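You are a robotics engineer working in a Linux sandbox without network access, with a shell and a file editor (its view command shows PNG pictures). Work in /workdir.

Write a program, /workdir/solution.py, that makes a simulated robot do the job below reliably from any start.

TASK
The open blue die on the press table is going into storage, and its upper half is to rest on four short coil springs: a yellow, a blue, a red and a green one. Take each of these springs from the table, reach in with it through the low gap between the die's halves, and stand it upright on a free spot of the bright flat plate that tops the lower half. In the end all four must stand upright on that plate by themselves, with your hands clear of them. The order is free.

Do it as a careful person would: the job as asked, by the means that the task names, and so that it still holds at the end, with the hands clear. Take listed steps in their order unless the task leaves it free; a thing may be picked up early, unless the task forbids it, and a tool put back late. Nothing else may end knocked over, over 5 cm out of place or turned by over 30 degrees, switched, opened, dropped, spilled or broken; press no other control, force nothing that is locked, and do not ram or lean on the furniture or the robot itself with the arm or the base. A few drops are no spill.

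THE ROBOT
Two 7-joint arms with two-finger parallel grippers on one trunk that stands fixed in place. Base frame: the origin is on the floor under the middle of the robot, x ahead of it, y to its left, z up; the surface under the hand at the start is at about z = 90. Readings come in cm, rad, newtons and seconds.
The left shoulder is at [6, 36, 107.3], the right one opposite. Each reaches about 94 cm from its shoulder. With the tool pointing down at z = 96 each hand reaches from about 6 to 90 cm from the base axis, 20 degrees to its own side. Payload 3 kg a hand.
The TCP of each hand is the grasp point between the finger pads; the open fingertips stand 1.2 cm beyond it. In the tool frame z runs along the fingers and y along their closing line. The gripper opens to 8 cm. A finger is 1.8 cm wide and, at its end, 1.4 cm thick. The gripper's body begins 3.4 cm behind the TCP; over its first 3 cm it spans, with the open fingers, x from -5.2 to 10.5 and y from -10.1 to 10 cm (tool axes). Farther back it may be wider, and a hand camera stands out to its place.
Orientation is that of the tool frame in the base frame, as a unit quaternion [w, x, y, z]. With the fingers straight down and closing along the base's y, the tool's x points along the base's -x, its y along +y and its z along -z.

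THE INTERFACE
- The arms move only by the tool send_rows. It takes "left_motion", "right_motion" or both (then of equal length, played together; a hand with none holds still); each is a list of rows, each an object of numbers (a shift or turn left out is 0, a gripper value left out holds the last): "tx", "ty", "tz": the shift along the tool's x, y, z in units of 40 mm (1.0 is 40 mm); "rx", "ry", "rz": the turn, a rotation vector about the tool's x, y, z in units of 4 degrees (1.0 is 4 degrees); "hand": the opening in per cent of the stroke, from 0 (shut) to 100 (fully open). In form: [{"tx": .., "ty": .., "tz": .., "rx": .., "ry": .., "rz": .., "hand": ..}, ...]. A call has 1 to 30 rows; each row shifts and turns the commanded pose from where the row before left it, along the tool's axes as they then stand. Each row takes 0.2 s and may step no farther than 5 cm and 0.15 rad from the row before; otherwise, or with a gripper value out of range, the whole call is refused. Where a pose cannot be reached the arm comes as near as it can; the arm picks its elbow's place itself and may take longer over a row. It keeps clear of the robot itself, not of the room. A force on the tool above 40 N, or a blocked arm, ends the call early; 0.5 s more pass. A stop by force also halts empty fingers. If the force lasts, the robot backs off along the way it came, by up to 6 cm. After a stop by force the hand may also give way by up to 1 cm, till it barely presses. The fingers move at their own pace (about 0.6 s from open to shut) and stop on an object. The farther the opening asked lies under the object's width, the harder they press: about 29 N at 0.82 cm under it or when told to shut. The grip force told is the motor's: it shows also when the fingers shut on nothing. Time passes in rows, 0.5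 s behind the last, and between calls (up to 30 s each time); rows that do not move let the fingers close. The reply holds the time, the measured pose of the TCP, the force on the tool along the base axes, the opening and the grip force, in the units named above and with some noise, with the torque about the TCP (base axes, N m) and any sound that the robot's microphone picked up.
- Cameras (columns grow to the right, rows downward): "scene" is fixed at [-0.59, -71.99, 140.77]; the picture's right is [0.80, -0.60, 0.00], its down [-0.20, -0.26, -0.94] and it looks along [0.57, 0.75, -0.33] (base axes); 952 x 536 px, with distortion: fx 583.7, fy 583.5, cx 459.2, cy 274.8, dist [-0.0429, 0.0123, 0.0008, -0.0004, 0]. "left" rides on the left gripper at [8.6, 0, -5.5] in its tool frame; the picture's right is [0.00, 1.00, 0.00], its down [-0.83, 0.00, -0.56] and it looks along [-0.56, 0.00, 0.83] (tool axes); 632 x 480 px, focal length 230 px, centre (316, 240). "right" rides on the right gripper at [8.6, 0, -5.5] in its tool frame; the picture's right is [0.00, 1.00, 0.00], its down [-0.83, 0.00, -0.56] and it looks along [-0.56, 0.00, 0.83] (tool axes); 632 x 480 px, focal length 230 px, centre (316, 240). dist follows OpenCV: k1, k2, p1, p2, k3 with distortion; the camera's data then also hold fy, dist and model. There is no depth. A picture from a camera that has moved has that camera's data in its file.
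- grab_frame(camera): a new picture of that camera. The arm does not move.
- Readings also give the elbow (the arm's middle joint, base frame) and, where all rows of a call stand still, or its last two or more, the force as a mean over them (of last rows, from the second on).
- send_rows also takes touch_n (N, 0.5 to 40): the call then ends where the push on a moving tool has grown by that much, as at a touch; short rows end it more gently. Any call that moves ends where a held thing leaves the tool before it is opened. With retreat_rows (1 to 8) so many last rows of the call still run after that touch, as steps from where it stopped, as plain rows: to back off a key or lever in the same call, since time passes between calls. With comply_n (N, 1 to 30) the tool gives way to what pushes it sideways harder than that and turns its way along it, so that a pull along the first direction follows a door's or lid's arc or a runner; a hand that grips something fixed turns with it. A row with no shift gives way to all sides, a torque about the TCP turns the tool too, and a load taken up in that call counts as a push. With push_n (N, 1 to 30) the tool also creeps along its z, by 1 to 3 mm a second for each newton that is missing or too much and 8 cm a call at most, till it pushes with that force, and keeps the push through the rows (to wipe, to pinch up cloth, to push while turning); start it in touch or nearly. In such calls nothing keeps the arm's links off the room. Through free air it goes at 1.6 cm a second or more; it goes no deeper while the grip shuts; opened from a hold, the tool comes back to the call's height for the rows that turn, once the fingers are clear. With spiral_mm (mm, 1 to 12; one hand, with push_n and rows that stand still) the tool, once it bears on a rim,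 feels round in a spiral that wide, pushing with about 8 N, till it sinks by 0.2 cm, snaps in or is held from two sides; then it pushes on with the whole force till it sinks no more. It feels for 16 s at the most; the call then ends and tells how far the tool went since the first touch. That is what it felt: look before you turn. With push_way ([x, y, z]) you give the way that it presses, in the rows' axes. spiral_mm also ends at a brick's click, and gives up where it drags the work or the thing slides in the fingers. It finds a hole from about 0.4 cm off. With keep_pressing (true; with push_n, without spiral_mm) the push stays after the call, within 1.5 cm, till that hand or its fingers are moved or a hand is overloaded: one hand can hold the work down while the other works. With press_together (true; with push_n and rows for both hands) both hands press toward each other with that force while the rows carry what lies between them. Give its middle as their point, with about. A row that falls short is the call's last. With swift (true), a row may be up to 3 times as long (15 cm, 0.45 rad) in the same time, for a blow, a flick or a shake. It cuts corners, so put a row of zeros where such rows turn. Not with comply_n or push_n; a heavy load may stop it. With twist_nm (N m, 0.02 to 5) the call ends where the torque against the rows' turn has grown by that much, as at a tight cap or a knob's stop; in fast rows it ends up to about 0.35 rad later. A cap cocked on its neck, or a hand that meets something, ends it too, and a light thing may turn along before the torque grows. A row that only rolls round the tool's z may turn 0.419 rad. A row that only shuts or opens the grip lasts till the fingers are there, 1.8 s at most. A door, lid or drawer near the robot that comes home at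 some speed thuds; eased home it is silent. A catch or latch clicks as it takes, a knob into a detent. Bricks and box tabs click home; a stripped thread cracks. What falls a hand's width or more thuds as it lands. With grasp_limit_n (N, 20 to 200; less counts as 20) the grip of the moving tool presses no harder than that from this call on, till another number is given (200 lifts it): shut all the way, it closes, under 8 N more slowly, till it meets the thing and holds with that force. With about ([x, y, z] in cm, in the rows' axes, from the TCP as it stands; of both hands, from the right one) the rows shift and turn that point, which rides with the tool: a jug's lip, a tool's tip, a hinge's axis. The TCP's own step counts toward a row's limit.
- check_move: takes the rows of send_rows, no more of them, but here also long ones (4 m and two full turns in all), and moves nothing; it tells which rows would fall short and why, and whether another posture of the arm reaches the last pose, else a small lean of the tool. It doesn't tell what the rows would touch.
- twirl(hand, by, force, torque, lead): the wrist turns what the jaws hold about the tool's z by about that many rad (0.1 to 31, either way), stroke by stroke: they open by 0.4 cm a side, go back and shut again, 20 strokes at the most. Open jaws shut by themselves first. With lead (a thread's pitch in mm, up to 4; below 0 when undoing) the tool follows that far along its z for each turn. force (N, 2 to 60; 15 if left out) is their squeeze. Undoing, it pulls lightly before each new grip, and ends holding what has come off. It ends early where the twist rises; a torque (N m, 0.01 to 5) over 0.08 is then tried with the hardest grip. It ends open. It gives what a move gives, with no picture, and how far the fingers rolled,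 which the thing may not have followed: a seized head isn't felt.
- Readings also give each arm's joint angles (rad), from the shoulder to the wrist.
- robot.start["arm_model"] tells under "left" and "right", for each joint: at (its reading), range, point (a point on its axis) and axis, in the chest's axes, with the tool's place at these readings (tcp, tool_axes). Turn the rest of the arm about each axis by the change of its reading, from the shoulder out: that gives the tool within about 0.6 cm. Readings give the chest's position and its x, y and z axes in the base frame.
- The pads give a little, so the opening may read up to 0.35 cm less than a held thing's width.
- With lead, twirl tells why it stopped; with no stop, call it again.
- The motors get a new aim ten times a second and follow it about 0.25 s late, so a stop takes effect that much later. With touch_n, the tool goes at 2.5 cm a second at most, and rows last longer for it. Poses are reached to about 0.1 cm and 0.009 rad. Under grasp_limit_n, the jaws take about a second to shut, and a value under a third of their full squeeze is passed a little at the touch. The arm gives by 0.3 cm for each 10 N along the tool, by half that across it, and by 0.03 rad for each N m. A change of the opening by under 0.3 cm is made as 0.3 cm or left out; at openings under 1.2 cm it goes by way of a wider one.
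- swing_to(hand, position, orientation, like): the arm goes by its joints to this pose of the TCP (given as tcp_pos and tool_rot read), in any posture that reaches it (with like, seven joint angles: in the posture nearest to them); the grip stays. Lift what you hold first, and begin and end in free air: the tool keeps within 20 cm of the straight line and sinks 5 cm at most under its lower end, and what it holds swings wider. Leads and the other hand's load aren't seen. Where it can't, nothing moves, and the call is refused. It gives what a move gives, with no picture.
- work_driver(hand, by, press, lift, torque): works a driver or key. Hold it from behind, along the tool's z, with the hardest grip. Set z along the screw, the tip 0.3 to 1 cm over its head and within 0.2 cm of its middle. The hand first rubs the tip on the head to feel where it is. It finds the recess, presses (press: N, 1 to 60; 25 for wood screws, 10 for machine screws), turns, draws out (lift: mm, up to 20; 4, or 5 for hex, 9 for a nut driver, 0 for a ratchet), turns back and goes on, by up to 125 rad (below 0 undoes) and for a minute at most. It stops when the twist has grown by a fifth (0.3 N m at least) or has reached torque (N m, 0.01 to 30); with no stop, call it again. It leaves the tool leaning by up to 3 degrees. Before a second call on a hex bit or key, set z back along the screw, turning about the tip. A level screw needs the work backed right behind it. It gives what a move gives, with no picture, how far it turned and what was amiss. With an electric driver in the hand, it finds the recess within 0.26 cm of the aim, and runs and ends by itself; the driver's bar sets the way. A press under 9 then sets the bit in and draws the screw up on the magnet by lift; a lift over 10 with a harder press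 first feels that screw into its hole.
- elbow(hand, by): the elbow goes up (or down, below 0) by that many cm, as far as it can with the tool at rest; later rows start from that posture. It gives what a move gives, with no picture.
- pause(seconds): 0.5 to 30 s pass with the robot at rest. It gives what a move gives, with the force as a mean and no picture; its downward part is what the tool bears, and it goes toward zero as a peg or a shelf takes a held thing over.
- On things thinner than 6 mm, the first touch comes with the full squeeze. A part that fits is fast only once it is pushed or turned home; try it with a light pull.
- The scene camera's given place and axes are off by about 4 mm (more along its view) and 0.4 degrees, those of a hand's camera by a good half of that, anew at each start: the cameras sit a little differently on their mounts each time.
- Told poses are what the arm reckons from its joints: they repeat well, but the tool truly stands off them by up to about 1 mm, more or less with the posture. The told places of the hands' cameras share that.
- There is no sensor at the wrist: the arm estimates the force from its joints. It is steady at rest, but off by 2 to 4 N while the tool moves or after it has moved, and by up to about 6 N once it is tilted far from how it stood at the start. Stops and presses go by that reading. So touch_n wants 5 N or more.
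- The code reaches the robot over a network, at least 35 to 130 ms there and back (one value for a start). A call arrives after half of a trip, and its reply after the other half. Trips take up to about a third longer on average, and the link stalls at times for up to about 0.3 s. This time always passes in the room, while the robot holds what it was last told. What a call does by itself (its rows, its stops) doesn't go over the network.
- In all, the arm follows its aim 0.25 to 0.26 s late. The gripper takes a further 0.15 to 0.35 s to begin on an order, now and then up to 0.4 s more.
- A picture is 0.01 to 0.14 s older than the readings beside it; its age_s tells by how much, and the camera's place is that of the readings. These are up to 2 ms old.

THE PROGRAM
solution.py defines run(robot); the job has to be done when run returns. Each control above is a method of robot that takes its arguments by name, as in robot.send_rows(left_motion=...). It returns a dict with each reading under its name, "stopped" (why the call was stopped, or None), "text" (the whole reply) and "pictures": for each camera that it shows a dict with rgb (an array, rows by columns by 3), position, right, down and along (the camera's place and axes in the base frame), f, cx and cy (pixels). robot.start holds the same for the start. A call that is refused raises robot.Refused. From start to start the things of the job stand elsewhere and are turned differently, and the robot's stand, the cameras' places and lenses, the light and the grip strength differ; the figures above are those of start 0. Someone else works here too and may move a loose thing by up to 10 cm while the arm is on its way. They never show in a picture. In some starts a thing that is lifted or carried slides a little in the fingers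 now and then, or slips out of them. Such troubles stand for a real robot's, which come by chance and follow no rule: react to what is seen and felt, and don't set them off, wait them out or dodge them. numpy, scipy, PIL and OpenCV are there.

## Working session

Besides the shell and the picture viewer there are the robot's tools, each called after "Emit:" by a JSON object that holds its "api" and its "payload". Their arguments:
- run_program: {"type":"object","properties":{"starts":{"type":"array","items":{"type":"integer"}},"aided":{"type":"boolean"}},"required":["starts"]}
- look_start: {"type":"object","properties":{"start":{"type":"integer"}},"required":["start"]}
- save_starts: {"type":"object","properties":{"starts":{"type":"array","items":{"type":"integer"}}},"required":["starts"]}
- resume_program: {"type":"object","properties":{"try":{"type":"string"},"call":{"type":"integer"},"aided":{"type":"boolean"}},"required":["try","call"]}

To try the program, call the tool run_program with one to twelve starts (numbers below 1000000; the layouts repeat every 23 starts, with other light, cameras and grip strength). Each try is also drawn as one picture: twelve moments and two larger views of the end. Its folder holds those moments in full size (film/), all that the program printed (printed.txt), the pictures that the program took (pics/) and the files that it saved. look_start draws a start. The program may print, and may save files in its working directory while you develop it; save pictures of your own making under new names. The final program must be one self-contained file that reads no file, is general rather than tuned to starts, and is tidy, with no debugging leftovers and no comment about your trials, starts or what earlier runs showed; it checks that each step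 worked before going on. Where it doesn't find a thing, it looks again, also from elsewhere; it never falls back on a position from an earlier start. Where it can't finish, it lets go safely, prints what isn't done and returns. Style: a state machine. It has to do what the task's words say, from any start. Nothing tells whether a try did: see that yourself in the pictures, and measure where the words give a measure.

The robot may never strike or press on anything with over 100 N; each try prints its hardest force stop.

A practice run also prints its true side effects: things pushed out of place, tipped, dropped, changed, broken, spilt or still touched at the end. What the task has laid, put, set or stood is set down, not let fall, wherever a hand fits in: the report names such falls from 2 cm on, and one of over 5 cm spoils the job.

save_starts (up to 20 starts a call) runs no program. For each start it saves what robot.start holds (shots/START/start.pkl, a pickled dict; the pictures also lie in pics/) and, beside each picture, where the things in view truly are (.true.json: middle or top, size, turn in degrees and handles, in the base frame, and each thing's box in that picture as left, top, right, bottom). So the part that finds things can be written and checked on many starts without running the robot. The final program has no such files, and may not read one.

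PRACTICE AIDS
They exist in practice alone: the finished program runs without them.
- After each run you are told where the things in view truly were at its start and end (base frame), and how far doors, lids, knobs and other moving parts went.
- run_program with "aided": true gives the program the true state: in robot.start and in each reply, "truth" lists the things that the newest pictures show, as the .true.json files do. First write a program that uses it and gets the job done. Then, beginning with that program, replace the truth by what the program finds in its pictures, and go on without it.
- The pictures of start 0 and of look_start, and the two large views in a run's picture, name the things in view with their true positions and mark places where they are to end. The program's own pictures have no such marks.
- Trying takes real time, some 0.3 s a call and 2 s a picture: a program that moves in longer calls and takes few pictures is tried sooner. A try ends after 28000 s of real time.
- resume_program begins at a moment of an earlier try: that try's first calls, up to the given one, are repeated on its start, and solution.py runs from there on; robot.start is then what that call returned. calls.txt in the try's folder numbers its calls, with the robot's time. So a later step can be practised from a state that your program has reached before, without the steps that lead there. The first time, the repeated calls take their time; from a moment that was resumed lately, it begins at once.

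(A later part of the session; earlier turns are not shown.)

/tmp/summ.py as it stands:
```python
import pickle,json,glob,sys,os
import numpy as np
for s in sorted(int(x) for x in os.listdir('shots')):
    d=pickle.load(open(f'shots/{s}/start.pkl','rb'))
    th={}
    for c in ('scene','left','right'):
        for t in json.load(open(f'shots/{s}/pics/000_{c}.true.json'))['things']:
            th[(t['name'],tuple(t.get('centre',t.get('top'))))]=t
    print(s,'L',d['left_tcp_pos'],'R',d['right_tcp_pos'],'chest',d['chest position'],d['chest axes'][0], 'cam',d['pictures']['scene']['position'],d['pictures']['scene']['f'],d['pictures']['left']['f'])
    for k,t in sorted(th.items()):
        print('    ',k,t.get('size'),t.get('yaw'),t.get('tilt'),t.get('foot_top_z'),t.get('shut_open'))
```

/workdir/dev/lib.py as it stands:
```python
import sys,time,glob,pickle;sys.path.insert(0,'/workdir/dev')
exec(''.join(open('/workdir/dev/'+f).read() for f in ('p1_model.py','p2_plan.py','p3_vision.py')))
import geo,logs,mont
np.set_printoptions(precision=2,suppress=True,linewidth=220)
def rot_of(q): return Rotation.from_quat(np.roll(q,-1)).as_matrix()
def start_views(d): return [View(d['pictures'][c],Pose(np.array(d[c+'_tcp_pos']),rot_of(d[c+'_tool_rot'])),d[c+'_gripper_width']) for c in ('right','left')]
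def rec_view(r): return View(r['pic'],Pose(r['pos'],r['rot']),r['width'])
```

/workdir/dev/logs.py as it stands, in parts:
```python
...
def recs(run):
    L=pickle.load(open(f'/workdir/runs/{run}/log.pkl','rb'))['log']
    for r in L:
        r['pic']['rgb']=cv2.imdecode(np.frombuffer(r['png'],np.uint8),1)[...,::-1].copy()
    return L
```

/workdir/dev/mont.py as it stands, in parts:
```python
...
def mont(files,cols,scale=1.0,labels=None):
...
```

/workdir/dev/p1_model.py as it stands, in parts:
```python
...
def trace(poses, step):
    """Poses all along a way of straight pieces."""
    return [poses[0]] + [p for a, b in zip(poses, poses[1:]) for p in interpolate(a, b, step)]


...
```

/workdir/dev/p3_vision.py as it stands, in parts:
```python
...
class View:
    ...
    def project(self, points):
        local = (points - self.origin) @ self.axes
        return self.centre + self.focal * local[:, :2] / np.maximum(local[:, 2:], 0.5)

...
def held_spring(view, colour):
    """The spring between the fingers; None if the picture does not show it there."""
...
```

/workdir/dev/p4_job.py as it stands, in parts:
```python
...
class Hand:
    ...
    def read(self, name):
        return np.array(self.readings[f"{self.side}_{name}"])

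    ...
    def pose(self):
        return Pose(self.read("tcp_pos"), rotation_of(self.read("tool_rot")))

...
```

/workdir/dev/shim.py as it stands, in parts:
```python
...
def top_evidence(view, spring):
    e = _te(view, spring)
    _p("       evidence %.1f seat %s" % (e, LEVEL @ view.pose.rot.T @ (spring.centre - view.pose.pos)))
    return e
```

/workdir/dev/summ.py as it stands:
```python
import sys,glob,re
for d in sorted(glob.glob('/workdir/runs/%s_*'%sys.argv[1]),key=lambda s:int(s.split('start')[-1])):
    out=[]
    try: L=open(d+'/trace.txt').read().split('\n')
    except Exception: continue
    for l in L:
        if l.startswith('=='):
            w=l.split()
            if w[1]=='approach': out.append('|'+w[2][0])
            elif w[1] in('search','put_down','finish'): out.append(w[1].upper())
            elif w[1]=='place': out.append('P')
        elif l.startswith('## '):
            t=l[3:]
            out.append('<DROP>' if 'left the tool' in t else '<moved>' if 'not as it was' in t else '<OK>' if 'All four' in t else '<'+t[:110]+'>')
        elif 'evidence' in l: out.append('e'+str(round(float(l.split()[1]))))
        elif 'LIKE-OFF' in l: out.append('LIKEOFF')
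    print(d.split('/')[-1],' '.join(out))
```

```bash
cd /workdir; python3 dev/summ.py 009 | cut -c1-700; grep -n -B3 -A14 -m1 "Trouble" runs/009_start2/trace.txt | cut -c1-230
```

```text
009_start2 |b e5 e3 P |r e4 e7 P |g e16 e16 P |y e9 <Trouble: the yellow spring does not sit in the fingers.> PUT_DOWN <Trouble: the right hand did not arrive (stopped in row 7 (right hand): the force on the tool changed by as muc> PUT_DOWN <Trouble: the right hand did not arrive (stopped in row 7 (right hand): the force on the tool changed by as muc> PUT_DOWN <Trouble: the right hand did not arrive (stopped in row 7 (right hand): the force on the tool changed by as muc> PUT_DOWN <Trouble: the right hand did not arrive (stopped in row 7 (right hand): the force on the tool changed by as muc> PUT_DOWN <Trouble: the right hand did not arrive (stopped in row 7 (right hand): the force on the tool
009_start4 |y e1 e14 P |b <Trouble: there is no room round the blue spring.> |b e-3 e35 P |r e18 e5 P |g e15 <DROP> SEARCH |g e20 <DROP> SEARCH |g e14 e25 P FINISH <OK>
009_start5 |b e7 e8 P |r e-2 e3 P |g e1 e2 P |y e5 e16 P FINISH <OK>
009_start12 |b e3 e4 P |y e5 e8 P |r e11 e12 P |g e5 e7 P FINISH <OK>
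009_start13 |r e1 <DROP> SEARCH SEARCH |b e-2 <DROP> SEARCH |b e1 e27 P |g e4 e7 P |y e11 e2 P FINISH <Not done: red.>
009_start15 |r e10 e14 P |g e1 <DROP> SEARCH |b e4 e22 P |y e11 e33 P |g PUT_DOWN |g e-6 <The green spring is the wrong way up.> PUT_DOWN <DROP> SEARCH |g <DROP> SEARCH |g e-9 <The green spring is the wrong way up.> PUT_DOWN <DROP> SEARCH |g <DROP> FINISH <Not done: green.>
009_start17 |b e6 <Trouble: the right arm did not finish its swing.> SEARCH |b e0 e-15 <The blue spring is the wrong way up.> PUT_DOWN <DROP> SEARCH |r e2 <DROP> SEARCH |y e2 e28 P |g e4 e6 P |r <Trouble: there is no room round the red spring.> |b <DROP> SEARCH |r <DROP> SEARCH |b <DROP> SEARCH |b e7 P |r e13 P FINISH <OK>
009_start18 |b e9 e13 P |y e11 e13 P |r e2 e8 P |g e2 e2 P FINISH <OK>
009_start19 |b e-3 e0 P |r e15 e26 P |y e-1 e9 P SEARCH |g e9 e2 P FINISH <OK>
009_start20 |b e9 e27 P |r e6 e27 P |g e9 e22 P |y e9 e15 P FINISH <OK>
009_start21 |r e12 <Trouble: it found no way there; nothing moved.> PUT_DOWN |b e2 e4 P |g e10 e6 P |r e13 e21 P |y e12 e14 P FINISH <OK>
009_start22 |r <Trouble: there is no room round the red spring.> |g e1 e8 P |r e11 e28 P |b e1 e3 P |y e9 e11 P FINISH <OK>
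90-== carry yellow missing [] {}
91-    64 send_rows r t=160.4 [ 48.23   3.36 118.44] yaw 2 pitch 30.0 q [-0.71  0.9   2.    2.26 -1.85  1.53 -1.42] w 3.54 F [ 0.7  1.9 -6.8]   
92-    65 look right | [ 48.5   3.5 114.1] t1 IN[ 0.27  0.12 -4.34] | [ 70.   10.6 114.2] t0 | [ 73.8   3.8 114.2] t0 | [ 70.2  -3.3 114.2] t0
93:## Trouble: the yellow spring does not sit in the fingers.
94-== recover yellow missing [] {}
95-== put_down yellow missing [] {}
96-    66 send_rows r t=162.7 [ 37.88   3.14 108.49] yaw -0 pitch 30.2 q [-0.63  0.84  1.98  2.5  -1.79  1.64 -1.1 ] w 3.54 F [ 0.7  1.4 -6. ]   
97-    67 send_rows r t=168.1 [37.86  3.23 97.46] yaw -0 pitch 29.7 q [-0.45  0.78  1.65  2.54 -1.93  1.57 -0.88] w 3.54 F [ 0.   1.8 -7.1] stopped in row 7 (right hand): TOUCH  
98-## Trouble: the right hand did not arrive (stopped in row 7 (right hand): the force on the tool changed by as much as was asked; the commanded pose now lies on the row's line, as far along as the tool got).
99-== recover yellow missing [] {}
100-    68 send_rows r t=170.0 [ 37.74   3.13 108.65] yaw 0 pitch 30.0 q [-0.65  0.83  1.99  2.5  -1.78  1.62 -1.1 ] w 3.54 F [ 0.4  3.  -6. ]   
101-== put_down yellow missing [] {}
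102-    69 send_rows r t=170.8 [ 37.78   3.24 108.52] yaw 0 pitch 30.0 q [-0.64  0.82  1.98  2.5  -1.78  1.62 -1.1 ] w 3.54 F [ 0.5  2.7 -5.6]   
103-    70 send_rows r t=176.2 [37.83  3.14 97.42] yaw 0 pitch 29.8 q [-0.46  0.76  1.66  2.55 -1.93  1.55 -0.87] w 3.54 F [ 1.   1.3 -5.2] stopped in row 7 (right hand): TOUCH  
104-## Trouble: the right hand did not arrive (stopped in row 7 (right hand): the force on the tool changed by as much as was asked; the commanded pose now lies on the row's line, as far along as the tool got).
105-== recover yellow missing [] {}
106-    71 send_rows r t=178.1 [ 37.79   3.14 108.56] yaw 0 pitch 30.0 q [-0.65  0.81  1.99  2.5  -1.78  1.61 -1.1 ] w 3.55 F [-0.1  1.4 -6.4]   
107-== put_down yellow missing [] {}
```

```bash
cd /workdir; awk '/Trouble/{f=1} f' runs/009_start13/trace.txt | head -70 | cut -c1-210; grep -B12 -m1 Trouble runs/009_start13/trace.txt | cut -c1-210
```

```text
## Trouble: the right hand did not arrive (stopped in row 5 (right hand): the held thing left the tool; the commanded pose is now the measured one).
== recover red missing [] {}
    14 send_rows r t=35.6 [ 48.7    7.21 113.58] yaw -5 pitch 30.3 q [-0.49  0.73  1.77  2.14 -1.78  1.53 -1.25] w 5.98 F [-0.1 -1.1  0.1]   heard: thud, thud, thud
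== choose red missing ['red'] {'yellow': '[45.13 21.59 93.2 ]', 'blue': '[45.48 13.57 93.2 ]', 'red': '[ 49.05   7.18 113.58]', 'green': '[44.61 -7.5  93.2 ]'}
== search red missing ['red'] {}
    15 swing_to  r t=37.2 [ 37.65   2.97 120.45] yaw 0 pitch 29.9 q [-0.69  0.88  2.21  2.36 -1.68  1.74 -1.32] w 5.98 F [-1.  -1.4 -2.6]   
    16 look right | [45.  22.  93.2] t0 | [44.6 -8.1 93.2] t0 | [45.6 13.9 93.2] t0 | [ 3.  27.3  1.8] t90
    17 swing_to  r t=39.7 [ 37.63  26.83 120.53] yaw 20 pitch 30.2 q [ 0.06  0.82  1.64  1.78 -1.87  1.45 -1.53] w 5.98 F [-2.1 -1.3 -0.2]   
    18 look right | [45.  22.  93.2] t0 | [44.6 -8.1 93.2] t0 | [45.6 13.9 93.2] t0 | [ 3.  27.3  1.8] t90
    19 swing_to  r t=42.8 [ 37.79 -20.74 120.53] yaw -60 pitch 30.2 q [-1.03  0.85  2.36  2.35 -1.21  2.35 -0.77] w 5.98 F [-1.  -0.5 -0.6]   
    20 look right | [45.  22.  93.2] t0 | [44.6 -8.1 93.2] t0 | [45.6 13.9 93.2] t0 | [ 3.  27.3  1.8] t90
    21 swing_to  r t=45.0 [ 50.66  12.99 120.51] yaw -0 pitch 30.3 q [-0.31  0.74  1.71  1.89 -1.79  1.51 -1.44] w 5.98 F [-0.9 -0.8 -1.1]   
    22 look right | [45.  22.  93.2] t0 | [44.6 -8.1 93.2] t0 | [45.6 13.9 93.2] t0 | [ 3.  27.3  1.8] t90
    23 swing_to  r t=47.3 [ 50.62  -7.01 120.49] yaw -0 pitch 29.7 q [-1.02  1.06  2.16  2.41 -1.86  1.51 -1.56] w 5.98 F [ 0.7 -1.3 -2.3]   
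    24 look right | [45.  22.  93.2] t0 | [44.6 -8.1 93.2] t0 | [45.6 13.9 93.2] t0 | [ 3.  27.3  1.8] t90
    25 swing_to  r t=50.7 [ 28.57   4.35 139.78] yaw -44 pitch 5.7 q [-0.28 -0.36  1.53  1.64 -1.07  2.   -0.76] w 5.98 F [-0.2  1.2 -0.5]   
    26 swing_to  r t=54.8 [ 25.03 -57.8  135.2 ] yaw -108 pitch 89.6 q [ 0.15 -0.88 -0.45  1.95 -0.38  1.99 -0.31] w 5.98 F [1.2 0.1 1.4]   
== choose red missing ['red'] {'yellow': '[45.04 22.08 93.2 ]', 'blue': '[45.72 13.95 93.2 ]', 'red': '[ 49.05   7.18 113.58]', 'green': '[44.48 -8.07 93.2 ]'}
== search red missing ['red'] {}
    27 swing_to  l t=58.9 [ 28.51  -4.39 139.76] yaw 45 pitch 5.6 q [-0.3  -0.38  1.54  1.63 -1.06  2.   -0.77] w 6.02 F [0.9 0.  1.1]   
    28 swing_to  l t=61.8 [ 37.66   2.89 120.46] yaw 20 pitch 30.0 q [-0.66  0.86  2.23  2.32 -1.55  2.05 -1.12] w 6.02 F [ 0.2 -3.3 -1.7]   
    29 look left | [45.  22.  93.2] t0 | [44.6 -8.1 93.2] t0 | [45.6 13.9 93.2] t0 | [ 3.  27.3  1.8] t90
    30 swing_to  l t=63.9 [ 37.78  26.72 120.48] yaw 60 pitch 30.1 q [-1.08  1.08  2.42  2.47 -1.31  2.49 -0.81] w 6.02 F [ 1.8 -2.2 -0.2]   
    31 look left | [45.  22.  93.2] t0 | [44.6 -8.1 93.2] t0 | [45.6 13.9 93.2] t0 | [ 3.  27.3  1.8] t90
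    32 swing_to  l t=66.8 [ 37.63 -21.01 120.47] yaw 0 pitch 30.0 q [ 0.06  0.72  1.64  1.8  -1.74  1.74 -1.32] w 6.02 F [-0.2 -1.6 -0.9]   
    33 look left | [45.  22.  93.2] t0 | [44.6 -8.1 93.2] t0 | [45.6 13.9 93.2] t0 | [ 3.  27.3  1.8] t90
    34 swing_to  l t=69.9 [ 50.68  12.95 120.53] yaw 20 pitch 29.8 q [-1.02  1.04  2.2   2.4  -1.79  1.83 -1.38] w 6.02 F [ 0.1 -1.9 -0.2]   
    35 look left | [45.  22.  93.2] t0 | [44.6 -8.1 93.2] t0 | [45.6 13.9 93.2] t0 | [ 3.  27.3  1.8] t90
    36 swing_to  l t=71.8 [ 50.66  -7.07 120.53] yaw 0 pitch 29.7 q [-0.57  0.8   1.89  2.07 -1.81  1.51 -1.45] w 6.02 F [-0.2 -0.5 -0.3]   
    37 look left | [45.  22.  93.2] t0 | [44.6 -8.1 93.2] t0 | [45.6 13.9 93.2] t0 | [ 3.  27.3  1.8] t90
    38 swing_to  l t=74.8 [ 28.54  -4.45 139.83] yaw 44 pitch 5.7 q [-0.28 -0.36  1.54  1.64 -1.07  2.   -0.76] w 6.02 F [ 1.1 -1.4  0.5]   
    39 swing_to  l t=78.9 [ 24.97  57.82 135.18] yaw 135 pitch 89.7 q [ 0.15 -0.88 -0.45  1.95 -0.38  1.99 -0.31] w 6.02 F [ 1.5 -2.5  0.4]   
== choose red missing ['red'] {'yellow': '[45.11 22.88 93.2 ]', 'blue': '[45.34 14.06 93.2 ]', 'red': '[ 49.05   7.18 113.58]', 'green': '[44.48 -8.07 93.2 ]'}
== approach blue missing ['red'] {}
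    40 swing_to  r t=85.4 [ 28.58   4.39 139.8 ] yaw -45 pitch 5.7 q [-0.31 -0.25  1.66  1.62 -1.17  2.09 -0.73] w 5.98 F [-0.5 -1.  -1.2]   
    41 swing_to  r t=88.2 [ 44.94  14.   107.68] yaw 10 pitch 30.0 q [-0.31  0.96  1.67  2.18 -2.06  1.51 -1.3 ] w 5.98 F [-0.1 -0.3 -1.2]   
    42 send_rows r t=89.7 [ 44.96  14.03 100.68] yaw 10 pitch 29.9 q [-0.25  0.99  1.52  2.21 -2.16  1.48 -1.2 ] w 5.98 F [-1.5  0.  -1.2]   
    43 look right | [45.  22.  93.2] t0 | [44.6 -8.1 93.2] t0 | [45.6 13.9 93.2] t0 | [ 3.  27.3  1.8] t90
    44 send_rows r t=93.9 [45.38 14.   93.28] yaw 10 pitch 30.0 q [-0.16  1.05  1.36  2.2  -2.27  1.47 -1.1 ] w 5.98 F [-1.9 -2.3 -0.1]   
== take blue missing ['red'] {'blue': '[45.66 14.04 93.2 ]'}
    45 send_rows r t=95.3 [45.4  13.99 93.31] yaw 10 pitch 30.0 q [-0.17  1.05  1.36  2.2  -2.27  1.47 -1.1 ] w 3.65 F [-1.6 -2.2 -0.2]   
    46 look right | [45.  22.  93.2] t0 | [44.6 -8.1 93.2] t0 | [45.6 14.  93.2] t0 IN[ 0.2  -0.02 -0.11] | [ 3.  27.3  1.8] t90
       evidence -1.7 seat [ 0.29  0.2  -0.75]
    47 send_rows r t=97.0 [ 45.44  13.91 101.71] yaw 10 pitch 30.1 q [-0.26  0.99  1.54  2.2  -2.14  1.48 -1.22] w 0.00 F [-1.7 -1.  -1.4] stopped in row 5 (right hand): the held thing left the tool  
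## Trouble: the right hand did not arrive (stopped in row 5 (right hand): the held thing left the tool; the commanded pose is now the measured one).
== recover blue missing ['red'] {}
    48 send_rows r t=98.4 [ 45.45  13.91 101.72] yaw 10 pitch 30.0 q [-0.26  0.99  1.54  2.2  -2.14  1.48 -1.22] w 5.98 F [-2.5 -0.5 -0.9]   
== choose blue missing ['blue', 'red'] {'yellow': '[45.11 22.88 93.2 ]', 'blue': '[ 45.78  13.97 101.71]', 'red': '[ 49.05   7.18 113.58]', 'green': '[44.48 -8.07 93.2 ]'}
== search blue missing ['blue', 'red'] {}
    49 swing_to  r t=100.4 [ 37.67   2.98 120.46] yaw 0 pitch 29.9 q [-0.69  0.88  2.21  2.36 -1.68  1.74 -1.32] w 5.98 F [-0.3 -0.7 -0.9]   
    50 look right | [45.  22.  93.2] t0 | [44.6 -8.1 93.2] t0 | [45.5 14.  93.2] t0 | [ 3.  27.3  1.8] t90
    51 swing_to  r t=102.9 [ 37.67  26.89 120.46] yaw 20 pitch 29.9 q [ 0.06  0.82  1.64  1.78 -1.88  1.45 -1.53] w 5.98 F [-0.2 -1.  -0.2]   
    52 look right | [45.  22.  93.2] t0 | [44.6 -8.1 93.2] t0 | [45.5 14.  93.2] t0 | [ 3.  27.3  1.8] t90
    53 swing_to  r t=105.9 [ 37.83 -20.73 120.45] yaw -60 pitch 30.2 q [-1.03  0.85  2.36  2.35 -1.21  2.35 -0.77] w 5.98 F [-2.1 -0.5  1. ]   
    54 look right | [45.  22.  93.2] t0 | [44.6 -8.1 93.2] t0 | [45.5 14.  93.2] t0 | [ 3.  27.3  1.8] t90
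    55 swing_to  r t=108.1 [ 50.69  13.03 120.53] yaw -0 pitch 29.9 q [-0.32  0.74  1.71  1.9  -1.79  1.5  -1.44] w 5.98 F [-0.4 -1.2 -0.9]   
    56 look right | [45.  22.  93.2] t0 | [44.6 -8.1 93.2] t0 | [45.5 14.  93.2] t0 | [ 3.  27.3  1.8] t90
    57 swing_to  r t=110.4 [ 50.67  -7.02 120.44] yaw 0 pitch 30.1 q [-1.03  1.06  2.16  2.41 -1.86  1.51 -1.56] w 5.98 F [-0.7 -0.3  0.6]   
    58 look right | [45.  22.  93.2] t0 | [44.6 -8.1 93.2] t0 | [45.5 14.  93.2] t0 | [ 3.  27.3  1.8] t90
    59 swing_to  r t=114.0 [ 28.54   4.43 139.79] yaw -44 pitch 5.6 q [-0.28 -0.36  1.53  1.64 -1.07  2.   -0.76] w 5.98 F [-0.3 -1.2 -0.8]   
    60 swing_to  r t=118.0 [ 25.01 -57.82 135.13] yaw -108 pitch 89.6 q [ 0.15 -0.88 -0.45  1.95 -0.38  1.99 -0.31] w 5.98 F [-0.1 -1.8  1.2]   
== choose blue missing ['red'] {'yellow': '[45.04 22.08 93.2 ]', 'blue': '[45.53 14.08 93.2 ]', 'red': '[ 49.05   7.18 113.58]', 'green': '[44.4  -8.11 93.2 ]'}
== approach blue missing ['red'] {}
    61 swing_to  l t=124.3 [ 28.55  -4.45 139.8 ] yaw 44 pitch 5.5 q [-0.3  -0.26  1.64  1.63 -1.16  2.09 -0.72] w 6.02 F [ 0.2 -1.1 -0.6]   
    62 swing_to  l t=126.7 [ 45.2   13.87 107.69] yaw 30 pitch 30.0 q [-1.19  0.67  2.17  2.58 -1.56  1.61 -0.95] w 6.02 F [ 1.3 -1.6  1.5]   
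    63 send_rows l t=128.2 [ 45.23  13.98 100.7 ] yaw 30 pitch 30.0 q [-1.08  0.54  1.97  2.62 -1.61  1.5  -0.8 ] w 6.02 F [ 1.8 -1.6  0.9]   
    64 look left | [45.  22.  93.2] t0 | [44.6 -8.1 93.2] t0 | [45.5 14.  93.2] t0 | [ 3.  27.3  1.8] t90
    65 send_rows l t=132.3 [45.05 13.92 93.27] yaw 30 pitch 30.0 q [-0.77  0.36  1.59  2.62 -1.66  1.32 -0.62] w 6.02 F [ 2.2 -1.6  1.9]   
== take blue missing ['red'] {'blue': '[45.31 14.15 93.2 ]'}
    66 send_rows l t=134.1 [45.03 13.91 93.22] yaw 30 pitch 29.9 q [-0.77  0.36  1.59  2.62 -1.66  1.32 -0.62] w 3.87 F [ 2.1 -1.5  0.6]   
     5 swing_to  r t=19.1 [ 28.58   4.45 139.79] yaw -45 pitch 5.5 q [-0.29 -0.37  1.54  1.64 -1.07  2.   -0.76] w 6.02 F [0.1 1.1 0.3]   
     6 swing_to  r t=21.7 [ 43.12   6.33 107.7 ] yaw 0 pitch 29.7 q [-0.55  0.75  1.8   2.35 -1.85  1.5  -1.13] w 6.02 F [-0.2  0.2  0.7]   
     7 send_rows r t=23.2 [ 43.16   6.33 100.71] yaw 0 pitch 30.3 q [-0.42  0.76  1.61  2.38 -1.93  1.48 -1.  ] w 6.02 F [-1.4 -0.2  0.2]   
     8 look right | [45.  22.  93.2] t0 | [44.6 -8.1 93.2] t0 | [45.6 13.9 93.2] t0 | [43.7  6.7 93.2] t0
     9 send_rows r t=27.4 [43.42  6.76 93.18] yaw -0 pitch 29.7 q [-0.24  0.81  1.37  2.36 -2.06  1.49 -0.88] w 6.02 F [-2.1 -2.  -0.2]   
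== take red missing [] {'red': '[43.77  6.81 93.2 ]'}
    10 send_rows r t=29.3 [43.43  6.78 93.2 ] yaw -0 pitch 29.8 q [-0.24  0.81  1.37  2.36 -2.06  1.49 -0.88] w 3.74 F [-1.6 -1.6 -0.1]   
    11 look right | [45.  22.  93.2] t0 | [44.6 -8.1 93.2] t0 | [45.6 13.9 93.2] t0 | [43.7  6.8 93.2] t0 IN[ 0.27  0.02 -0.  ]
       evidence 0.9 seat [ 0.37  0.21 -0.64]
    12 send_rows r t=31.9 [ 43.51   6.76 107.71] yaw -0 pitch 30.1 q [-0.52  0.74  1.78  2.33 -1.84  1.49 -1.13] w 3.74 F [-0.3 -1.2 -2.1]   
== carry red missing [] {}
    13 send_rows r t=34.1 [ 48.7    7.21 113.58] yaw -6 pitch 30.4 q [-0.49  0.73  1.76  2.14 -1.78  1.53 -1.25] w 0.86 F [-0.9 -1.3  0.3] stopped in row 5 (right hand): the held thing left the tool  heard: thu
## Trouble: the right hand did not arrive (stopped in row 5 (right hand): the held thing left the tool; the commanded pose is now the measured one).
```

```bash
cd /workdir; cat > dev/tr.sh <<'E'
#!/bin/bash
# usage: tr.sh run from to  (call numbers)
awk -v a=$2 -v b=$3 '{ if ($1 ~ /^[0-9]+$/) n=$1; if (n>=a && n<=b) print }' /workdir/runs/$1/trace.txt | sed -E 's/ q \[[^]]*\]//; s/; the commanded pose.*//; s/send_rows/rows/; s/ +/ /g; s/missing \[\] \{\}//' | cut -c1-${4:-200}
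E
chmod +x dev/tr.sh; dev/tr.sh 009_start15 24 33; echo ...; dev/tr.sh 009_start15 62 121
```

```text
 24 rows r t=62.8 [ 43.65 -17.16 93.23] yaw -50 pitch 30.1 w 3.83 F [ 1.7 -2.2 2.1] 
 25 look right | [43. 26.2 93.2] t0 | [ 44.1 -17.6 93.2] t0 IN[ 0.63 0.06 -0.03] | [43.6 20. 93.2] t0 | [ 79. 8.1 114.2] t0
 evidence 0.9 seat [ 0.36 0.14 -0.05]
 26 rows r t=65.1 [ 43.77 -17.09 107.7 ] yaw -50 pitch 30.0 w 3.83 F [0.3 0.6 0.8] 
== carry green 
 27 rows r t=68.3 [ 50.05 -1.36 114.83] yaw -27 pitch 30.1 w 0.00 F [ 0.5 -0.1 2.2] stopped in row 10 (right hand): the held thing left the tool heard: thud
## Trouble: the right hand did not arrive (stopped in row 10 (right hand): the held thing left the tool
== recover green 
 28 rows r t=69.7 [ 50.04 -1.34 114.83] yaw -27 pitch 30.1 w 6.02 F [ 0.7 -0.4 3. ] 
== choose green missing ['green'] {'yellow': '[42.73 25.87 93.2 ]', 'blue': '[43.37 20.38 93.2 ]', 'red': '[ 78.66 8.14 114.24]', 'green': '[ 50.36 -1.52 114.83]'}
== search green missing ['green'] {}
 29 swing_to r t=70.9 [ 37.73 8.1 120.47] yaw -0 pitch 30.0 w 6.02 F [1.1 1.1 2.1] 
 30 look right | [43. 26.2 93.2] t0 | [52.2 10.8 91.8] t90 | [43.6 20. 93.2] t0 | [ 79. 8.1 114.2] t0
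== choose green missing [] {'yellow': '[42.73 25.87 93.2 ]', 'blue': '[43.37 20.38 93.2 ]', 'red': '[ 78.66 8.14 114.24]', 'green': '[51.97 10.98 91.85][-0.01 1. -0. ]'}
== approach blue 
 31 swing_to r t=75.9 [ 43.11 20.1 107.7 ] yaw 50 pitch 29.8 w 6.02 F [ 1.8 3.1 -1.3] 
 32 rows r t=77.2 [ 43.08 20.11 100.71] yaw 50 pitch 30.2 w 6.02 F [3.3 1.7 0.2] 
 33 look right | [43. 26.2 93.2] t0 | [52.2 10.8 91.8] t90 | [43.6 20. 93.2] t0 | [ 79. 8.1 114.2] t0
...
 62 look left | [ 75.7 15.1 114.2] t0 | [52.2 10.8 91.8] t90 | [ 75.4 1. 114.2] t0 | [ 79. 8.1 114.2] t0
== choose yellow missing [] {'yellow': '[ 75.28 15.16 114.46]', 'blue': '[ 75.24 1.09 114.2 ]', 'red': '[ 78.66 8.14 114.24]', 'green': '[51.97 10.98 91.85][-0.01 1. -0. ]'}
== approach green 
 63 swing_to l t=153.0 [ 51.69 10.98 106.85] yaw 1 pitch 59.9 w 5.99 F [0.1 1.2 0.2] 
 64 rows l t=154.1 [ 51.69 10.96 106.86] yaw 1 pitch 59.9 w 7.99 F [-0.1 0.7 0.8] 
 65 rows l t=155.5 [51.53 10.97 99.89] yaw 1 pitch 59.9 w 7.99 F [-0.4 0.2 0.6] 
 66 look left | [ 75.7 15.1 114.2] t0 | [52.2 10.8 91.8] t90 | [ 75.4 1. 114.2] t0 | [ 79. 8.1 114.2] t0
 67 rows l t=159.3 [51.63 11.05 92.41] yaw -1 pitch 60.5 w 7.99 F [-0.8 1.1 1. ] 
== take green missing [] {'green': '[51.85 11.05 91.85][0.01 1. 0. ]'}
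 68 rows l t=160.5 [51.61 11.05 92.36] yaw -1 pitch 60.3 w 6.40 F [-0.3 1.3 0.8] 
 69 rows l t=162.6 [ 51.53 11.06 107. ] yaw -1 pitch 59.9 w 6.40 F [ 0.4 0.2 -2.1] 
== put_down green 
 70 rows l t=164.2 [ 42.85 8.12 107.59] yaw 1 pitch 59.9 w 6.40 F [ 0.6 0.5 -1.3] 
 71 swing_to l t=165.3 [ 42.8 8.12 107.78] yaw 0 pitch 59.9 w 6.40 F [-0.2 -0.2 -1.4] 
 72 rows l t=171.7 [42.8 8.08 93.18] yaw -0 pitch 60.2 w 6.40 F [ 0.3 -0.1 -0.6] 
 73 rows l t=174.2 [42.8 8.03 92.41] yaw -0 pitch 60.2 w 6.40 F [0.4 0.5 0.3] stopped in row 10 (left hand): TOUCH 
 74 rows l t=175.2 [42.8 8.03 92.41] yaw -0 pitch 60.2 w 7.99 F [0.6 0. 0.4] 
 75 rows l t=177.5 [ 42.73 8.1 107.77] yaw -0 pitch 59.9 w 7.99 F [-0.2 1.3 -0.4] 
== choose green missing [] {'yellow': '[ 75.28 15.16 114.46]', 'blue': '[ 75.24 1.09 114.2 ]', 'red': '[ 78.66 8.14 114.24]', 'green': '[43.1 8.03 91.89][ 0. 1. -0.]'}
== approach green 
 76 swing_to l t=180.1 [ 43.07 8.04 106.74] yaw -90 pitch 60.0 w 7.99 F [0.5 1.6 0. ] 
 77 rows l t=181.1 [ 43.06 8.03 106.74] yaw -90 pitch 60.0 w 5.99 F [0.4 1.6 0.1] 
 78 rows l t=182.4 [43.17 7.98 99.71] yaw -90 pitch 59.9 w 5.99 F [-0.1 1.6 0.5] 
 79 look left | [ 75.7 15.1 114.2] t0 | [43.3 7.9 91.8] t90 | [ 75.4 1. 114.2] t0 | [ 79. 8.1 114.2] t0
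 80 rows l t=186.3 [43.1 8.09 92.23] yaw -90 pitch 60.1 w 5.99 F [0.7 0.8 0.6] 
== take green missing [] {'green': '[43.2 8.03 91.85][0.01 1. 0. ]'}
 81 rows l t=187.9 [43.11 8.09 92.25] yaw -90 pitch 60.1 w 3.59 F [0.4 0.8 0.5] 
 82 rows l t=190.1 [ 43.3 8.08 106.72] yaw -91 pitch 60.0 w 3.59 F [ 0.6 1.1 -1.9] 
== carry green 
 83 rows l t=194.9 [ 53.16 8.08 118.43] yaw 0 pitch 30.3 w 3.59 F [-0.6 -0.2 -2.8] 
 84 swing_to l t=195.8 [ 53.11 8.1 118.5 ] yaw 0 pitch 30.1 w 3.59 F [-0.4 0.7 -1.2] 
 85 look left | [ 75.7 15.1 114.2] t0 | [ 53.6 8. 118.4] t180 IN[ 0.49 -0.1 -0.1 ] | [ 75.4 1. 114.2] t0 | [ 79. 8.1 114.2] t0
 evidence -5.6 seat [0.06 0.07 0.26]
## The green spring is the wrong way up.
== put_down green 
 86 rows l t=197.9 [ 50.17 8.18 115.28] yaw -1 pitch 54.2 w 0.00 F [-0.2 -0.1 0.5] stopped in row 6 (left hand): the held thing left the tool heard: thud
## Trouble: the left hand did not arrive (stopped in row 6 (left hand): the held thing left the tool
== recover green 
 87 rows l t=199.3 [ 50.14 8.19 115.25] yaw -1 pitch 54.2 w 5.97 F [-0.1 -0.4 0.5] 
== choose green missing ['green'] {'yellow': '[ 75.28 15.16 114.46]', 'blue': '[ 75.24 1.09 114.2 ]', 'red': '[ 78.66 8.14 114.24]', 'green': '[ 50.48 8.12 115.13][-0.37 0.28 -0.89]'}
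== search green missing ['green'] {}
 88 swing_to l t=201.8 [ 37.83 7.86 120.52] yaw 40 pitch 30.3 w 5.97 F [ 0.7 0. -0.9] 
 89 look left | [ 75.7 15.1 114.2] t0 | [43.6 22.5 91.8] t90 | [ 75.4 1. 114.2] t0 | [ 79. 8.1 114.2] t0
== choose green missing [] {'yellow': '[ 75.28 15.16 114.46]', 'blue': '[ 75.24 1.09 114.2 ]', 'red': '[ 78.66 8.14 114.24]', 'green': '[43.18 22.68 91.85][0.44 0.9 0. ]'}
== approach green 
 90 swing_to l t=204.1 [ 43.15 22.71 106.75] yaw -117 pitch 60.1 w 5.97 F [ 1. 0.2 -0.5] 
 91 rows l t=205.4 [43.17 22.62 99.61] yaw -117 pitch 60.1 w 5.97 F [ 0.5 1.2 -0.4] 
 92 look left | [ 75.7 15.1 114.2] t0 | [43.6 22.5 91.8] t90 | [ 75.4 1. 114.2] t0 | [ 79. 8.1 114.2] t0
 93 rows l t=209.3 [43.52 22.62 92.27] yaw -116 pitch 59.7 w 5.97 F [ 1.7 1.8 -0.5] 
== take green missing [] {'green': '[43.45 22.61 91.85][0.45 0.89 0. ]'}
 94 rows l t=211.1 [43.52 22.63 92.28] yaw -117 pitch 59.6 w 3.59 F [ 1.4 2.1 -0.7] 
 95 rows l t=212.4 [ 43.37 22.62 100.44] yaw -116 pitch 60.2 w 0.00 F [ 0.4 2. -0.3] stopped in row 5 (left hand): the held thing left the tool 
## Trouble: the left hand did not arrive (stopped in row 5 (left hand): the held thing left the tool
== recover green 
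 96 rows l t=213.8 [ 43.39 22.61 100.42] yaw -116 pitch 60.0 w 6.05 F [ 0.1 1.5 -0.2] 
== choose green missing ['green'] {'yellow': '[ 75.28 15.16 114.46]', 'blue': '[ 75.24 1.09 114.2 ]', 'red': '[ 78.66 8.14 114.24]', 'green': '[ 43.37 22.62 100.09][0.44 0.9 0. ]'}
== search green missing ['green'] {}
 97 swing_to l t=216.1 [ 37.9 7.91 120.55] yaw 40 pitch 30.2 w 6.05 F [ 0.1 -0.7 -0.3] 
 98 look left | [ 75.7 15.1 114.2] t0 | [42.7 23.4 91.8] t90 | [ 75.4 1. 114.2] t0 | [ 79. 8.1 114.2] t0
== choose green missing [] {'yellow': '[ 75.28 15.16 114.46]', 'blue': '[ 75.24 1.09 114.2 ]', 'red': '[ 78.66 8.14 114.24]', 'green': '[42.18 23.51 91.85][0.35 0.94 0. ]'}
== approach green 
 99 swing_to l t=218.4 [ 42.19 23.56 106.67] yaw -111 pitch 59.8 w 6.05 F [-0.7 1.4 0.4] 
 100 rows l t=219.8 [42.2 23.45 99.74] yaw -111 pitch 59.8 w 6.05 F [ 1.5 -0.1 -0.3] 
 101 look left | [ 75.7 15.1 114.2] t0 | [42.7 23.4 91.8] t90 | [ 75.4 1. 114.2] t0 | [ 79. 8.1 114.2] t0
 102 rows l t=223.7 [42.53 23.66 92.25] yaw -112 pitch 60.3 w 6.05 F [ 1.4 1.2 -0.9] 
== take green missing [] {'green': '[42.52 23.54 91.85][0.37 0.93 0. ]'}
 103 rows l t=225.3 [42.52 23.62 92.25] yaw -112 pitch 60.3 w 3.59 F [ 1.5 0.5 -0.7] 
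 104 rows l t=227.5 [ 42.48 23.6 106.65] yaw -112 pitch 60.4 w 3.59 F [ 1.5 1.2 -2. ] 
== carry green 
 105 rows l t=231.8 [ 53.14 8.14 118.64] yaw -0 pitch 29.7 w 3.59 F [-0.3 0.9 -1.4] 
 106 swing_to l t=233.1 [ 53.1 8.12 118.48] yaw -0 pitch 29.8 w 3.59 F [-0.8 0.4 -1.1] 
 107 look left | [ 75.7 15.1 114.2] t0 | [ 53.5 8. 118.4] t180 IN[ 0.4 -0.12 -0.08] | [ 75.4 1. 114.2] t0 | [ 79. 8.1 114.2] t0
 evidence -8.9 seat [0.05 0.09 0.29]
## The green spring is the wrong way up.
== put_down green 
 108 rows l t=235.2 [ 49.99 8.14 115.13] yaw -1 pitch 55.3 w 0.00 F [-0.5 0.1 0.7] stopped in row 6 (left hand): the held thing left the tool heard: thud
## Trouble: the left hand did not arrive (stopped in row 6 (left hand): the held thing left the tool
== recover green 
 109 rows l t=236.6 [ 50.01 8.14 115.11] yaw -1 pitch 55.3 w 5.97 F [-1.2 0. 0.3] 
== choose green missing ['green'] {'yellow': '[ 75.28 15.16 114.46]', 'blue': '[ 75.24 1.09 114.2 ]', 'red': '[ 78.66 8.14 114.24]', 'green': '[ 50.3 8.08 114.98][-0.38 0.29 -0.88]'}
== search green missing ['green'] {}
 110 swing_to l t=239.1 [ 37.83 7.89 120.54] yaw 40 pitch 29.9 w 5.97 F [-0.2 0.4 -0.7] 
 111 look left | [ 75.7 15.1 114.2] t0 | [53.4 38.9 91.8] t90 | [ 75.4 1. 114.2] t0 | [ 79. 8.1 114.2] t0
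== choose green missing [] {'yellow': '[ 75.28 15.16 114.46]', 'blue': '[ 75.24 1.09 114.2 ]', 'red': '[ 78.66 8.14 114.24]', 'green': '[53.12 39.43 91.85][0.31 0.95 0. ]'}
== approach green 
 112 swing_to l t=242.8 [ 52.81 39.51 106.87] yaw -18 pitch 60.0 w 5.97 F [0. 2.8 0.4] 
 113 rows l t=243.9 [ 52.83 39.49 106.87] yaw -18 pitch 60.0 w 7.99 F [0.1 2.6 0.3] 
 114 rows l t=245.3 [52.77 39.55 99.86] yaw -18 pitch 60.0 w 7.99 F [0. 0.7 0.5] 
 115 look left | [ 75.7 15.1 114.2] t0 | [53.4 38.9 91.8] t90 | [ 75.4 1. 114.2] t0 | [ 79. 8.1 114.2] t0
 116 rows l t=249.1 [52.93 39.32 92.33] yaw -19 pitch 60.0 w 7.99 F [0.5 1.6 0.6] 
== take green missing [] {'green': '[53.15 39.22 91.85][0.32 0.95 0. ]'}
 117 rows l t=250.8 [52.93 39.33 92.33] yaw -19 pitch 60.1 w 6.40 F [0.5 2. 0.5] 
 118 rows l t=252.2 [ 52.83 39.28 101.47] yaw -19 pitch 60.0 w 2.24 F [-0.3 0.5 0. ] stopped in row 5 (left hand): the held thing left the tool 
## Trouble: the left hand did not arrive (stopped in row 5 (left hand): the held thing left the tool
== recover green 
 119 rows l t=253.8 [ 52.82 39.26 101.51] yaw -19 pitch 60.0 w 7.99 F [ 0.4 0.2 -0.4] 
== choose green missing ['green'] {'yellow': '[ 75.28 15.16 114.46]', 'blue': '[ 75.24 1.09 114.2 ]', 'red': '[ 78.66 8.14 114.24]', 'green': '[ 53.11 39.18 100.95][ 0.32 0.95 -0. ]'}
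== finish green missing ['green'] {}
 120 swing_to l t=256.6 [ 35.04 -3.95 121.93] yaw -0 pitch 30.3 w 7.99 F [-0.5 0.8 0.7] 
## Not done: green.
```

```bash
cd /workdir; dev/tr.sh 009_start17 8 46 170 | grep -v "^== approach"; cat dev/mont.py
```

```text
 8 look right | [42.1 22.6 93.2] t0 | [ 41.3 -32.6 93.2] t0 | [41.5 -1.2 93.2] t0 | [43. -8.8 93.2] t0
 9 rows r t=26.1 [41.36 -1.42 93.2 ] yaw -0 pitch 30.1 w 6.00 F [ 4.1 1.4 -0.4] 
== take blue missing [] {'blue': '[41.69 -1.45 93.2 ]'}
 10 rows r t=27.8 [41.34 -1.39 93.18] yaw 0 pitch 30.0 w 3.72 F [3.7 1.6 0.3] 
 11 look right | [42.1 22.6 93.2] t0 | [ 41.3 -32.6 93.2] t0 | [41.5 -1.4 93.2] t0 IN[ 0.16 -0.01 0.02] | [43. -8.8 93.2] t0
 evidence 6.0 seat [ 0.39 -0.26 -0.69]
 12 rows r t=30.2 [ 41.41 -1.5 107.68] yaw -0 pitch 30.0 w 3.72 F [ 2.7 0.4 -1.6] 
== carry blue 
 13 swing_to r t=33.5 [ 53.16 7.38 118.53] yaw -10 pitch 30.2 w 0.00 F [ 3.2 0.9 -1.5] stopped (right hand): the held thing left the tool heard: thud, thud
## Trouble: the right arm did not finish its swing.
== recover blue 
 14 rows r t=34.9 [ 53.15 7.38 118.53] yaw -10 pitch 30.2 w 5.97 F [ 2.9 1. -1.6] 
== choose blue missing ['blue'] {'yellow': '[41.93 22.16 93.2 ]', 'blue': '[ 53.5 7.32 118.53]', 'red': '[42.96 -8.66 93.2 ]', 'green': '[ 41.12 -33.49 93.2 ]'}
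== search blue missing ['blue'] {}
 15 swing_to r t=36.5 [ 37.8 2.81 120.46] yaw 1 pitch 29.9 w 5.97 F [ 3.6 1.9 -0.5] 
 16 look right | [42.1 22.6 93.2] t0 | [ 41.3 -32.6 93.2] t0 | [35.7 -1.9 93.2] t180 | [43. -8.8 93.2] t0
== choose blue missing [] {'yellow': '[41.93 22.16 93.2 ]', 'blue': '[35.92 -1.97 93.2 ]', 'red': '[42.96 -8.66 93.2 ]', 'green': '[ 41.35 -32.22 93.2 ]'}
 17 swing_to r t=41.0 [ 35.59 -1.95 107.64] yaw -10 pitch 29.8 w 5.97 F [3. 0.6 0. ] 
 18 rows r t=42.4 [ 35.56 -1.9 100.74] yaw -10 pitch 30.1 w 5.97 F [ 2.8 0.8 -0.2] 
 19 look right | [42.1 22.6 93.2] t0 | [ 41.3 -32.6 93.2] t0 | [35.7 -1.9 93.2] t180 | [43. -8.8 93.2] t0
 20 rows r t=46.5 [35.53 -1.97 93.28] yaw -10 pitch 30.1 w 5.97 F [ 3.3 1.3 -0.3] 
== take blue missing [] {'blue': '[35.87 -2.12 93.2 ]'}
 21 rows r t=48.2 [35.53 -2.03 93.28] yaw -10 pitch 30.1 w 3.75 F [ 3.1 1.2 -0.3] 
 22 look right | [42.1 22.6 93.2] t0 | [ 41.3 -32.6 93.2] t0 | [35.7 -2.1 93.2] t180 IN[ 0.18 -0.04 -0.08] | [43. -8.8 93.2] t0
 evidence 0.1 seat [ 0.45 -0.25 -0.86]
 23 rows r t=50.6 [ 35.48 -2.03 107.68] yaw -10 pitch 30.2 w 3.75 F [ 3.2 1.5 -2.8] 
== carry blue 
 24 rows r t=54.3 [ 53.12 7.43 118.53] yaw -10 pitch 29.9 w 3.75 F [ 2.8 1.5 -3. ] 
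 25 swing_to r t=55.6 [ 53.1 7.38 118.53] yaw -10 pitch 29.9 w 3.75 F [ 3.1 2. -2.9] 
 26 look right | [42.1 22.6 93.2] t0 | [ 41.3 -32.6 93.2] t0 | [ 53.2 7.4 118.4] t180 IN[ 0.09 0.04 -0.13] | [43. -8.8 93.2] t0
 evidence -14.6 seat [ 0.43 -0.25 -0.84]
## The blue spring is the wrong way up.
== put_down blue 
 27 rows r t=59.8 [ 43.64 3.1 108.07] yaw 117 pitch 64.0 w 0.00 F [ 0.7 -0.2 -0.1] stopped in row 18 (right hand): the held thing left the tool heard: thud
## Trouble: the right hand did not arrive (stopped in row 18 (right hand): the held thing left the tool
== recover blue 
 28 rows r t=61.2 [ 43.64 3.07 108.09] yaw 117 pitch 64.0 w 5.97 F [ 0.8 -0.6 0.2] 
== choose blue missing ['blue'] {'yellow': '[41.93 22.16 93.2 ]', 'blue': '[ 43.66 3.09 107.72][-0.53 0.85 -0.07]', 'red': '[42.95 -8.81 93.2 ]', 'green': '[ 41.35 -32.22
== search blue missing ['blue'] {}
 29 swing_to r t=63.0 [ 37.76 2.77 120.52] yaw -0 pitch 29.9 w 5.97 F [ 4. 1.6 -0.3] 
 30 look right | [42.1 22.6 93.2] t0 | [ 41.3 -32.6 93.2] t0 | [50.2 5.7 91.8] t90 | [43. -8.8 93.2] t0
== choose blue missing [] {'yellow': '[41.93 22.16 93.2 ]', 'blue': '[50.43 5.56 91.85][0.9 0.44 0. ]', 'red': '[42.95 -8.81 93.2 ]', 'green': '[ 41.39 -32.21 93.2 ]'}
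 31 swing_to r t=67.4 [ 42.63 -8.69 107.71] yaw -20 pitch 29.8 w 5.97 F [ 3.2 1.3 -0.9] 
 32 rows r t=68.8 [ 42.57 -8.68 100.71] yaw -20 pitch 30.1 w 5.97 F [2.8 0.7 0.6] 
 33 look right | [42.1 22.6 93.2] t0 | [ 41.3 -32.6 93.2] t0 | [50.2 5.7 91.8] t90 | [43. -8.8 93.2] t0
 34 rows r t=72.9 [42.87 -8.97 93.24] yaw -20 pitch 30.0 w 5.97 F [1.9 1.4 0.2] 
== take red missing [] {'red': '[43.16 -9.09 93.2 ]'}
 35 rows r t=74.1 [42.88 -8.97 93.24] yaw -20 pitch 30.0 w 3.60 F [ 1.6 1.6 -0.2] 
 36 look right | [42.1 22.6 93.2] t0 | [ 41.3 -32.6 93.2] t0 | [50.2 5.7 91.8] t90 | [42.9 -9.1 93.2] t0 IN[ 0.06 -0.11 -0.04]
 evidence 2.0 seat [ 0.37 -0.28 -0.87]
 37 rows r t=76.7 [ 42.93 -9.03 107.69] yaw -20 pitch 30.3 w 0.00 F [ 3.2 1. -0.3] stopped in row 8 (right hand): the held thing left the tool heard: thud
## Trouble: the right hand did not arrive (stopped in row 8 (right hand): the held thing left the tool
== recover red 
 38 rows r t=78.2 [ 42.93 -9.02 107.68] yaw -20 pitch 30.3 w 6.03 F [ 3.2 1. -0.3] 
== choose red missing ['red'] {'yellow': '[41.93 22.16 93.2 ]', 'blue': '[50.3 5.12 91.85][0.89 0.45 0. ]', 'red': '[ 43.26 -9.15 107.69]', 'green': '[ 41.33 -32.72 93.2 
== search red missing ['red'] {}
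 39 swing_to r t=79.6 [ 37.84 2.8 120.57] yaw 0 pitch 30.3 w 6.03 F [ 3.3 0.7 -0.9] 
 40 look right | [42.1 22.6 93.2] t0 | [ 41.3 -32.6 93.2] t0 | [50.2 5.7 91.8] t90 | [41.1 -3.7 91.8] t90
== choose red missing [] {'yellow': '[41.93 22.16 93.2 ]', 'blue': '[50.45 5.52 91.85][0.9 0.44 0. ]', 'red': '[41.26 -4.03 91.85][0.89 0.46 0. ]', 'green': '[ 41.36 -32.
 41 swing_to r t=84.2 [ 41.59 22.19 107.72] yaw -0 pitch 30.2 w 6.03 F [ 4.1 0.7 -0.1] 
 42 rows r t=85.6 [ 41.57 22.15 100.68] yaw 0 pitch 29.7 w 6.03 F [ 4.1 1.9 -0.1] 
 43 look right | [42.1 22.6 93.2] t0 | [ 41.3 -32.6 93.2] t0 | [50.2 5.7 91.8] t90 | [41.1 -3.7 91.8] t90
 44 rows r t=89.7 [42.08 22.28 93.2 ] yaw 0 pitch 30.2 w 6.03 F [3.7 1.5 0. ] 
== take yellow missing [] {'yellow': '[42.39 22.33 93.2 ]'}
 45 rows r t=91.4 [42.07 22.26 93.24] yaw -0 pitch 30.2 w 3.75 F [ 4.4 1.9 -0.3] 
 46 look right | [42.1 22.3 93.2] t0 IN[ 0.03 0.04 -0.04] | [ 41.3 -32.6 93.2] t0 | [50.2 5.7 91.8] t90 | [41.1 -3.7 91.8] t90
 evidence 1.7 seat [ 0.4 -0.24 -0.84]
import cv2,sys,numpy as np
def mont(files,cols,scale=1.0,labels=None):
    ims=[cv2.imread(f) if isinstance(f,str) else f for f in files]
    ims=[cv2.resize(i,None,fx=scale,fy=scale,interpolation=cv2.INTER_AREA if scale<1 else cv2.INTER_CUBIC) for i in ims]
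    h=max(i.shape[0] for i in ims);w=max(i.shape[1] for i in ims)
    rows=(len(ims)+cols-1)//cols
    o=np.zeros((rows*h,cols*w,3),np.uint8)
    for k,i in enumerate(ims):
        r,c=divmod(k,cols);o[r*h:r*h+i.shape[0],c*w:c*w+i.shape[1]]=i
        if labels: cv2.putText(o,str(labels[k]),(c*w+4,r*h+16),0,0.55,(0,255,255),1)
    return o
```

```bash
cd /workdir; cat > /tmp/z1.py <<'E'
exec(open('/workdir/dev/lib.py').read())
ims=[];lab=[]
for run,ns in (('009_start15',(25,85,107)),('009_start17',(11,22,26)),('008_start3',(54,95,69))):
    for r in logs.recs(run):
        if r['n'] in ns:
            v=rec_view(r);s=held_spring(v,r['colour'])
            c=v.project((s.centre+s.axis*3.2)[None])[0].astype(int)
            im=r['pic']['rgb'][c[1]-70:c[1]+90,c[0]-80:c[0]+80,::-1]
            im=(255*(im/255.)**0.6).astype(np.uint8)
            t=[t['tilt'] for t in r['truth'] if t['name']=='short die spring' and np.linalg.norm(np.array(t['centre'])-r['pos'])<3]
            ims.append(im);lab.append('%s %d t%s e%.0f'%(run[4:],r['n'],t,top_evidence(v,s)))
cv2.imwrite('/tmp/z1.png',mont.mont(ims,3,2.6,lab))
E
python3 /tmp/z1.py
```

```text
(no output)
```

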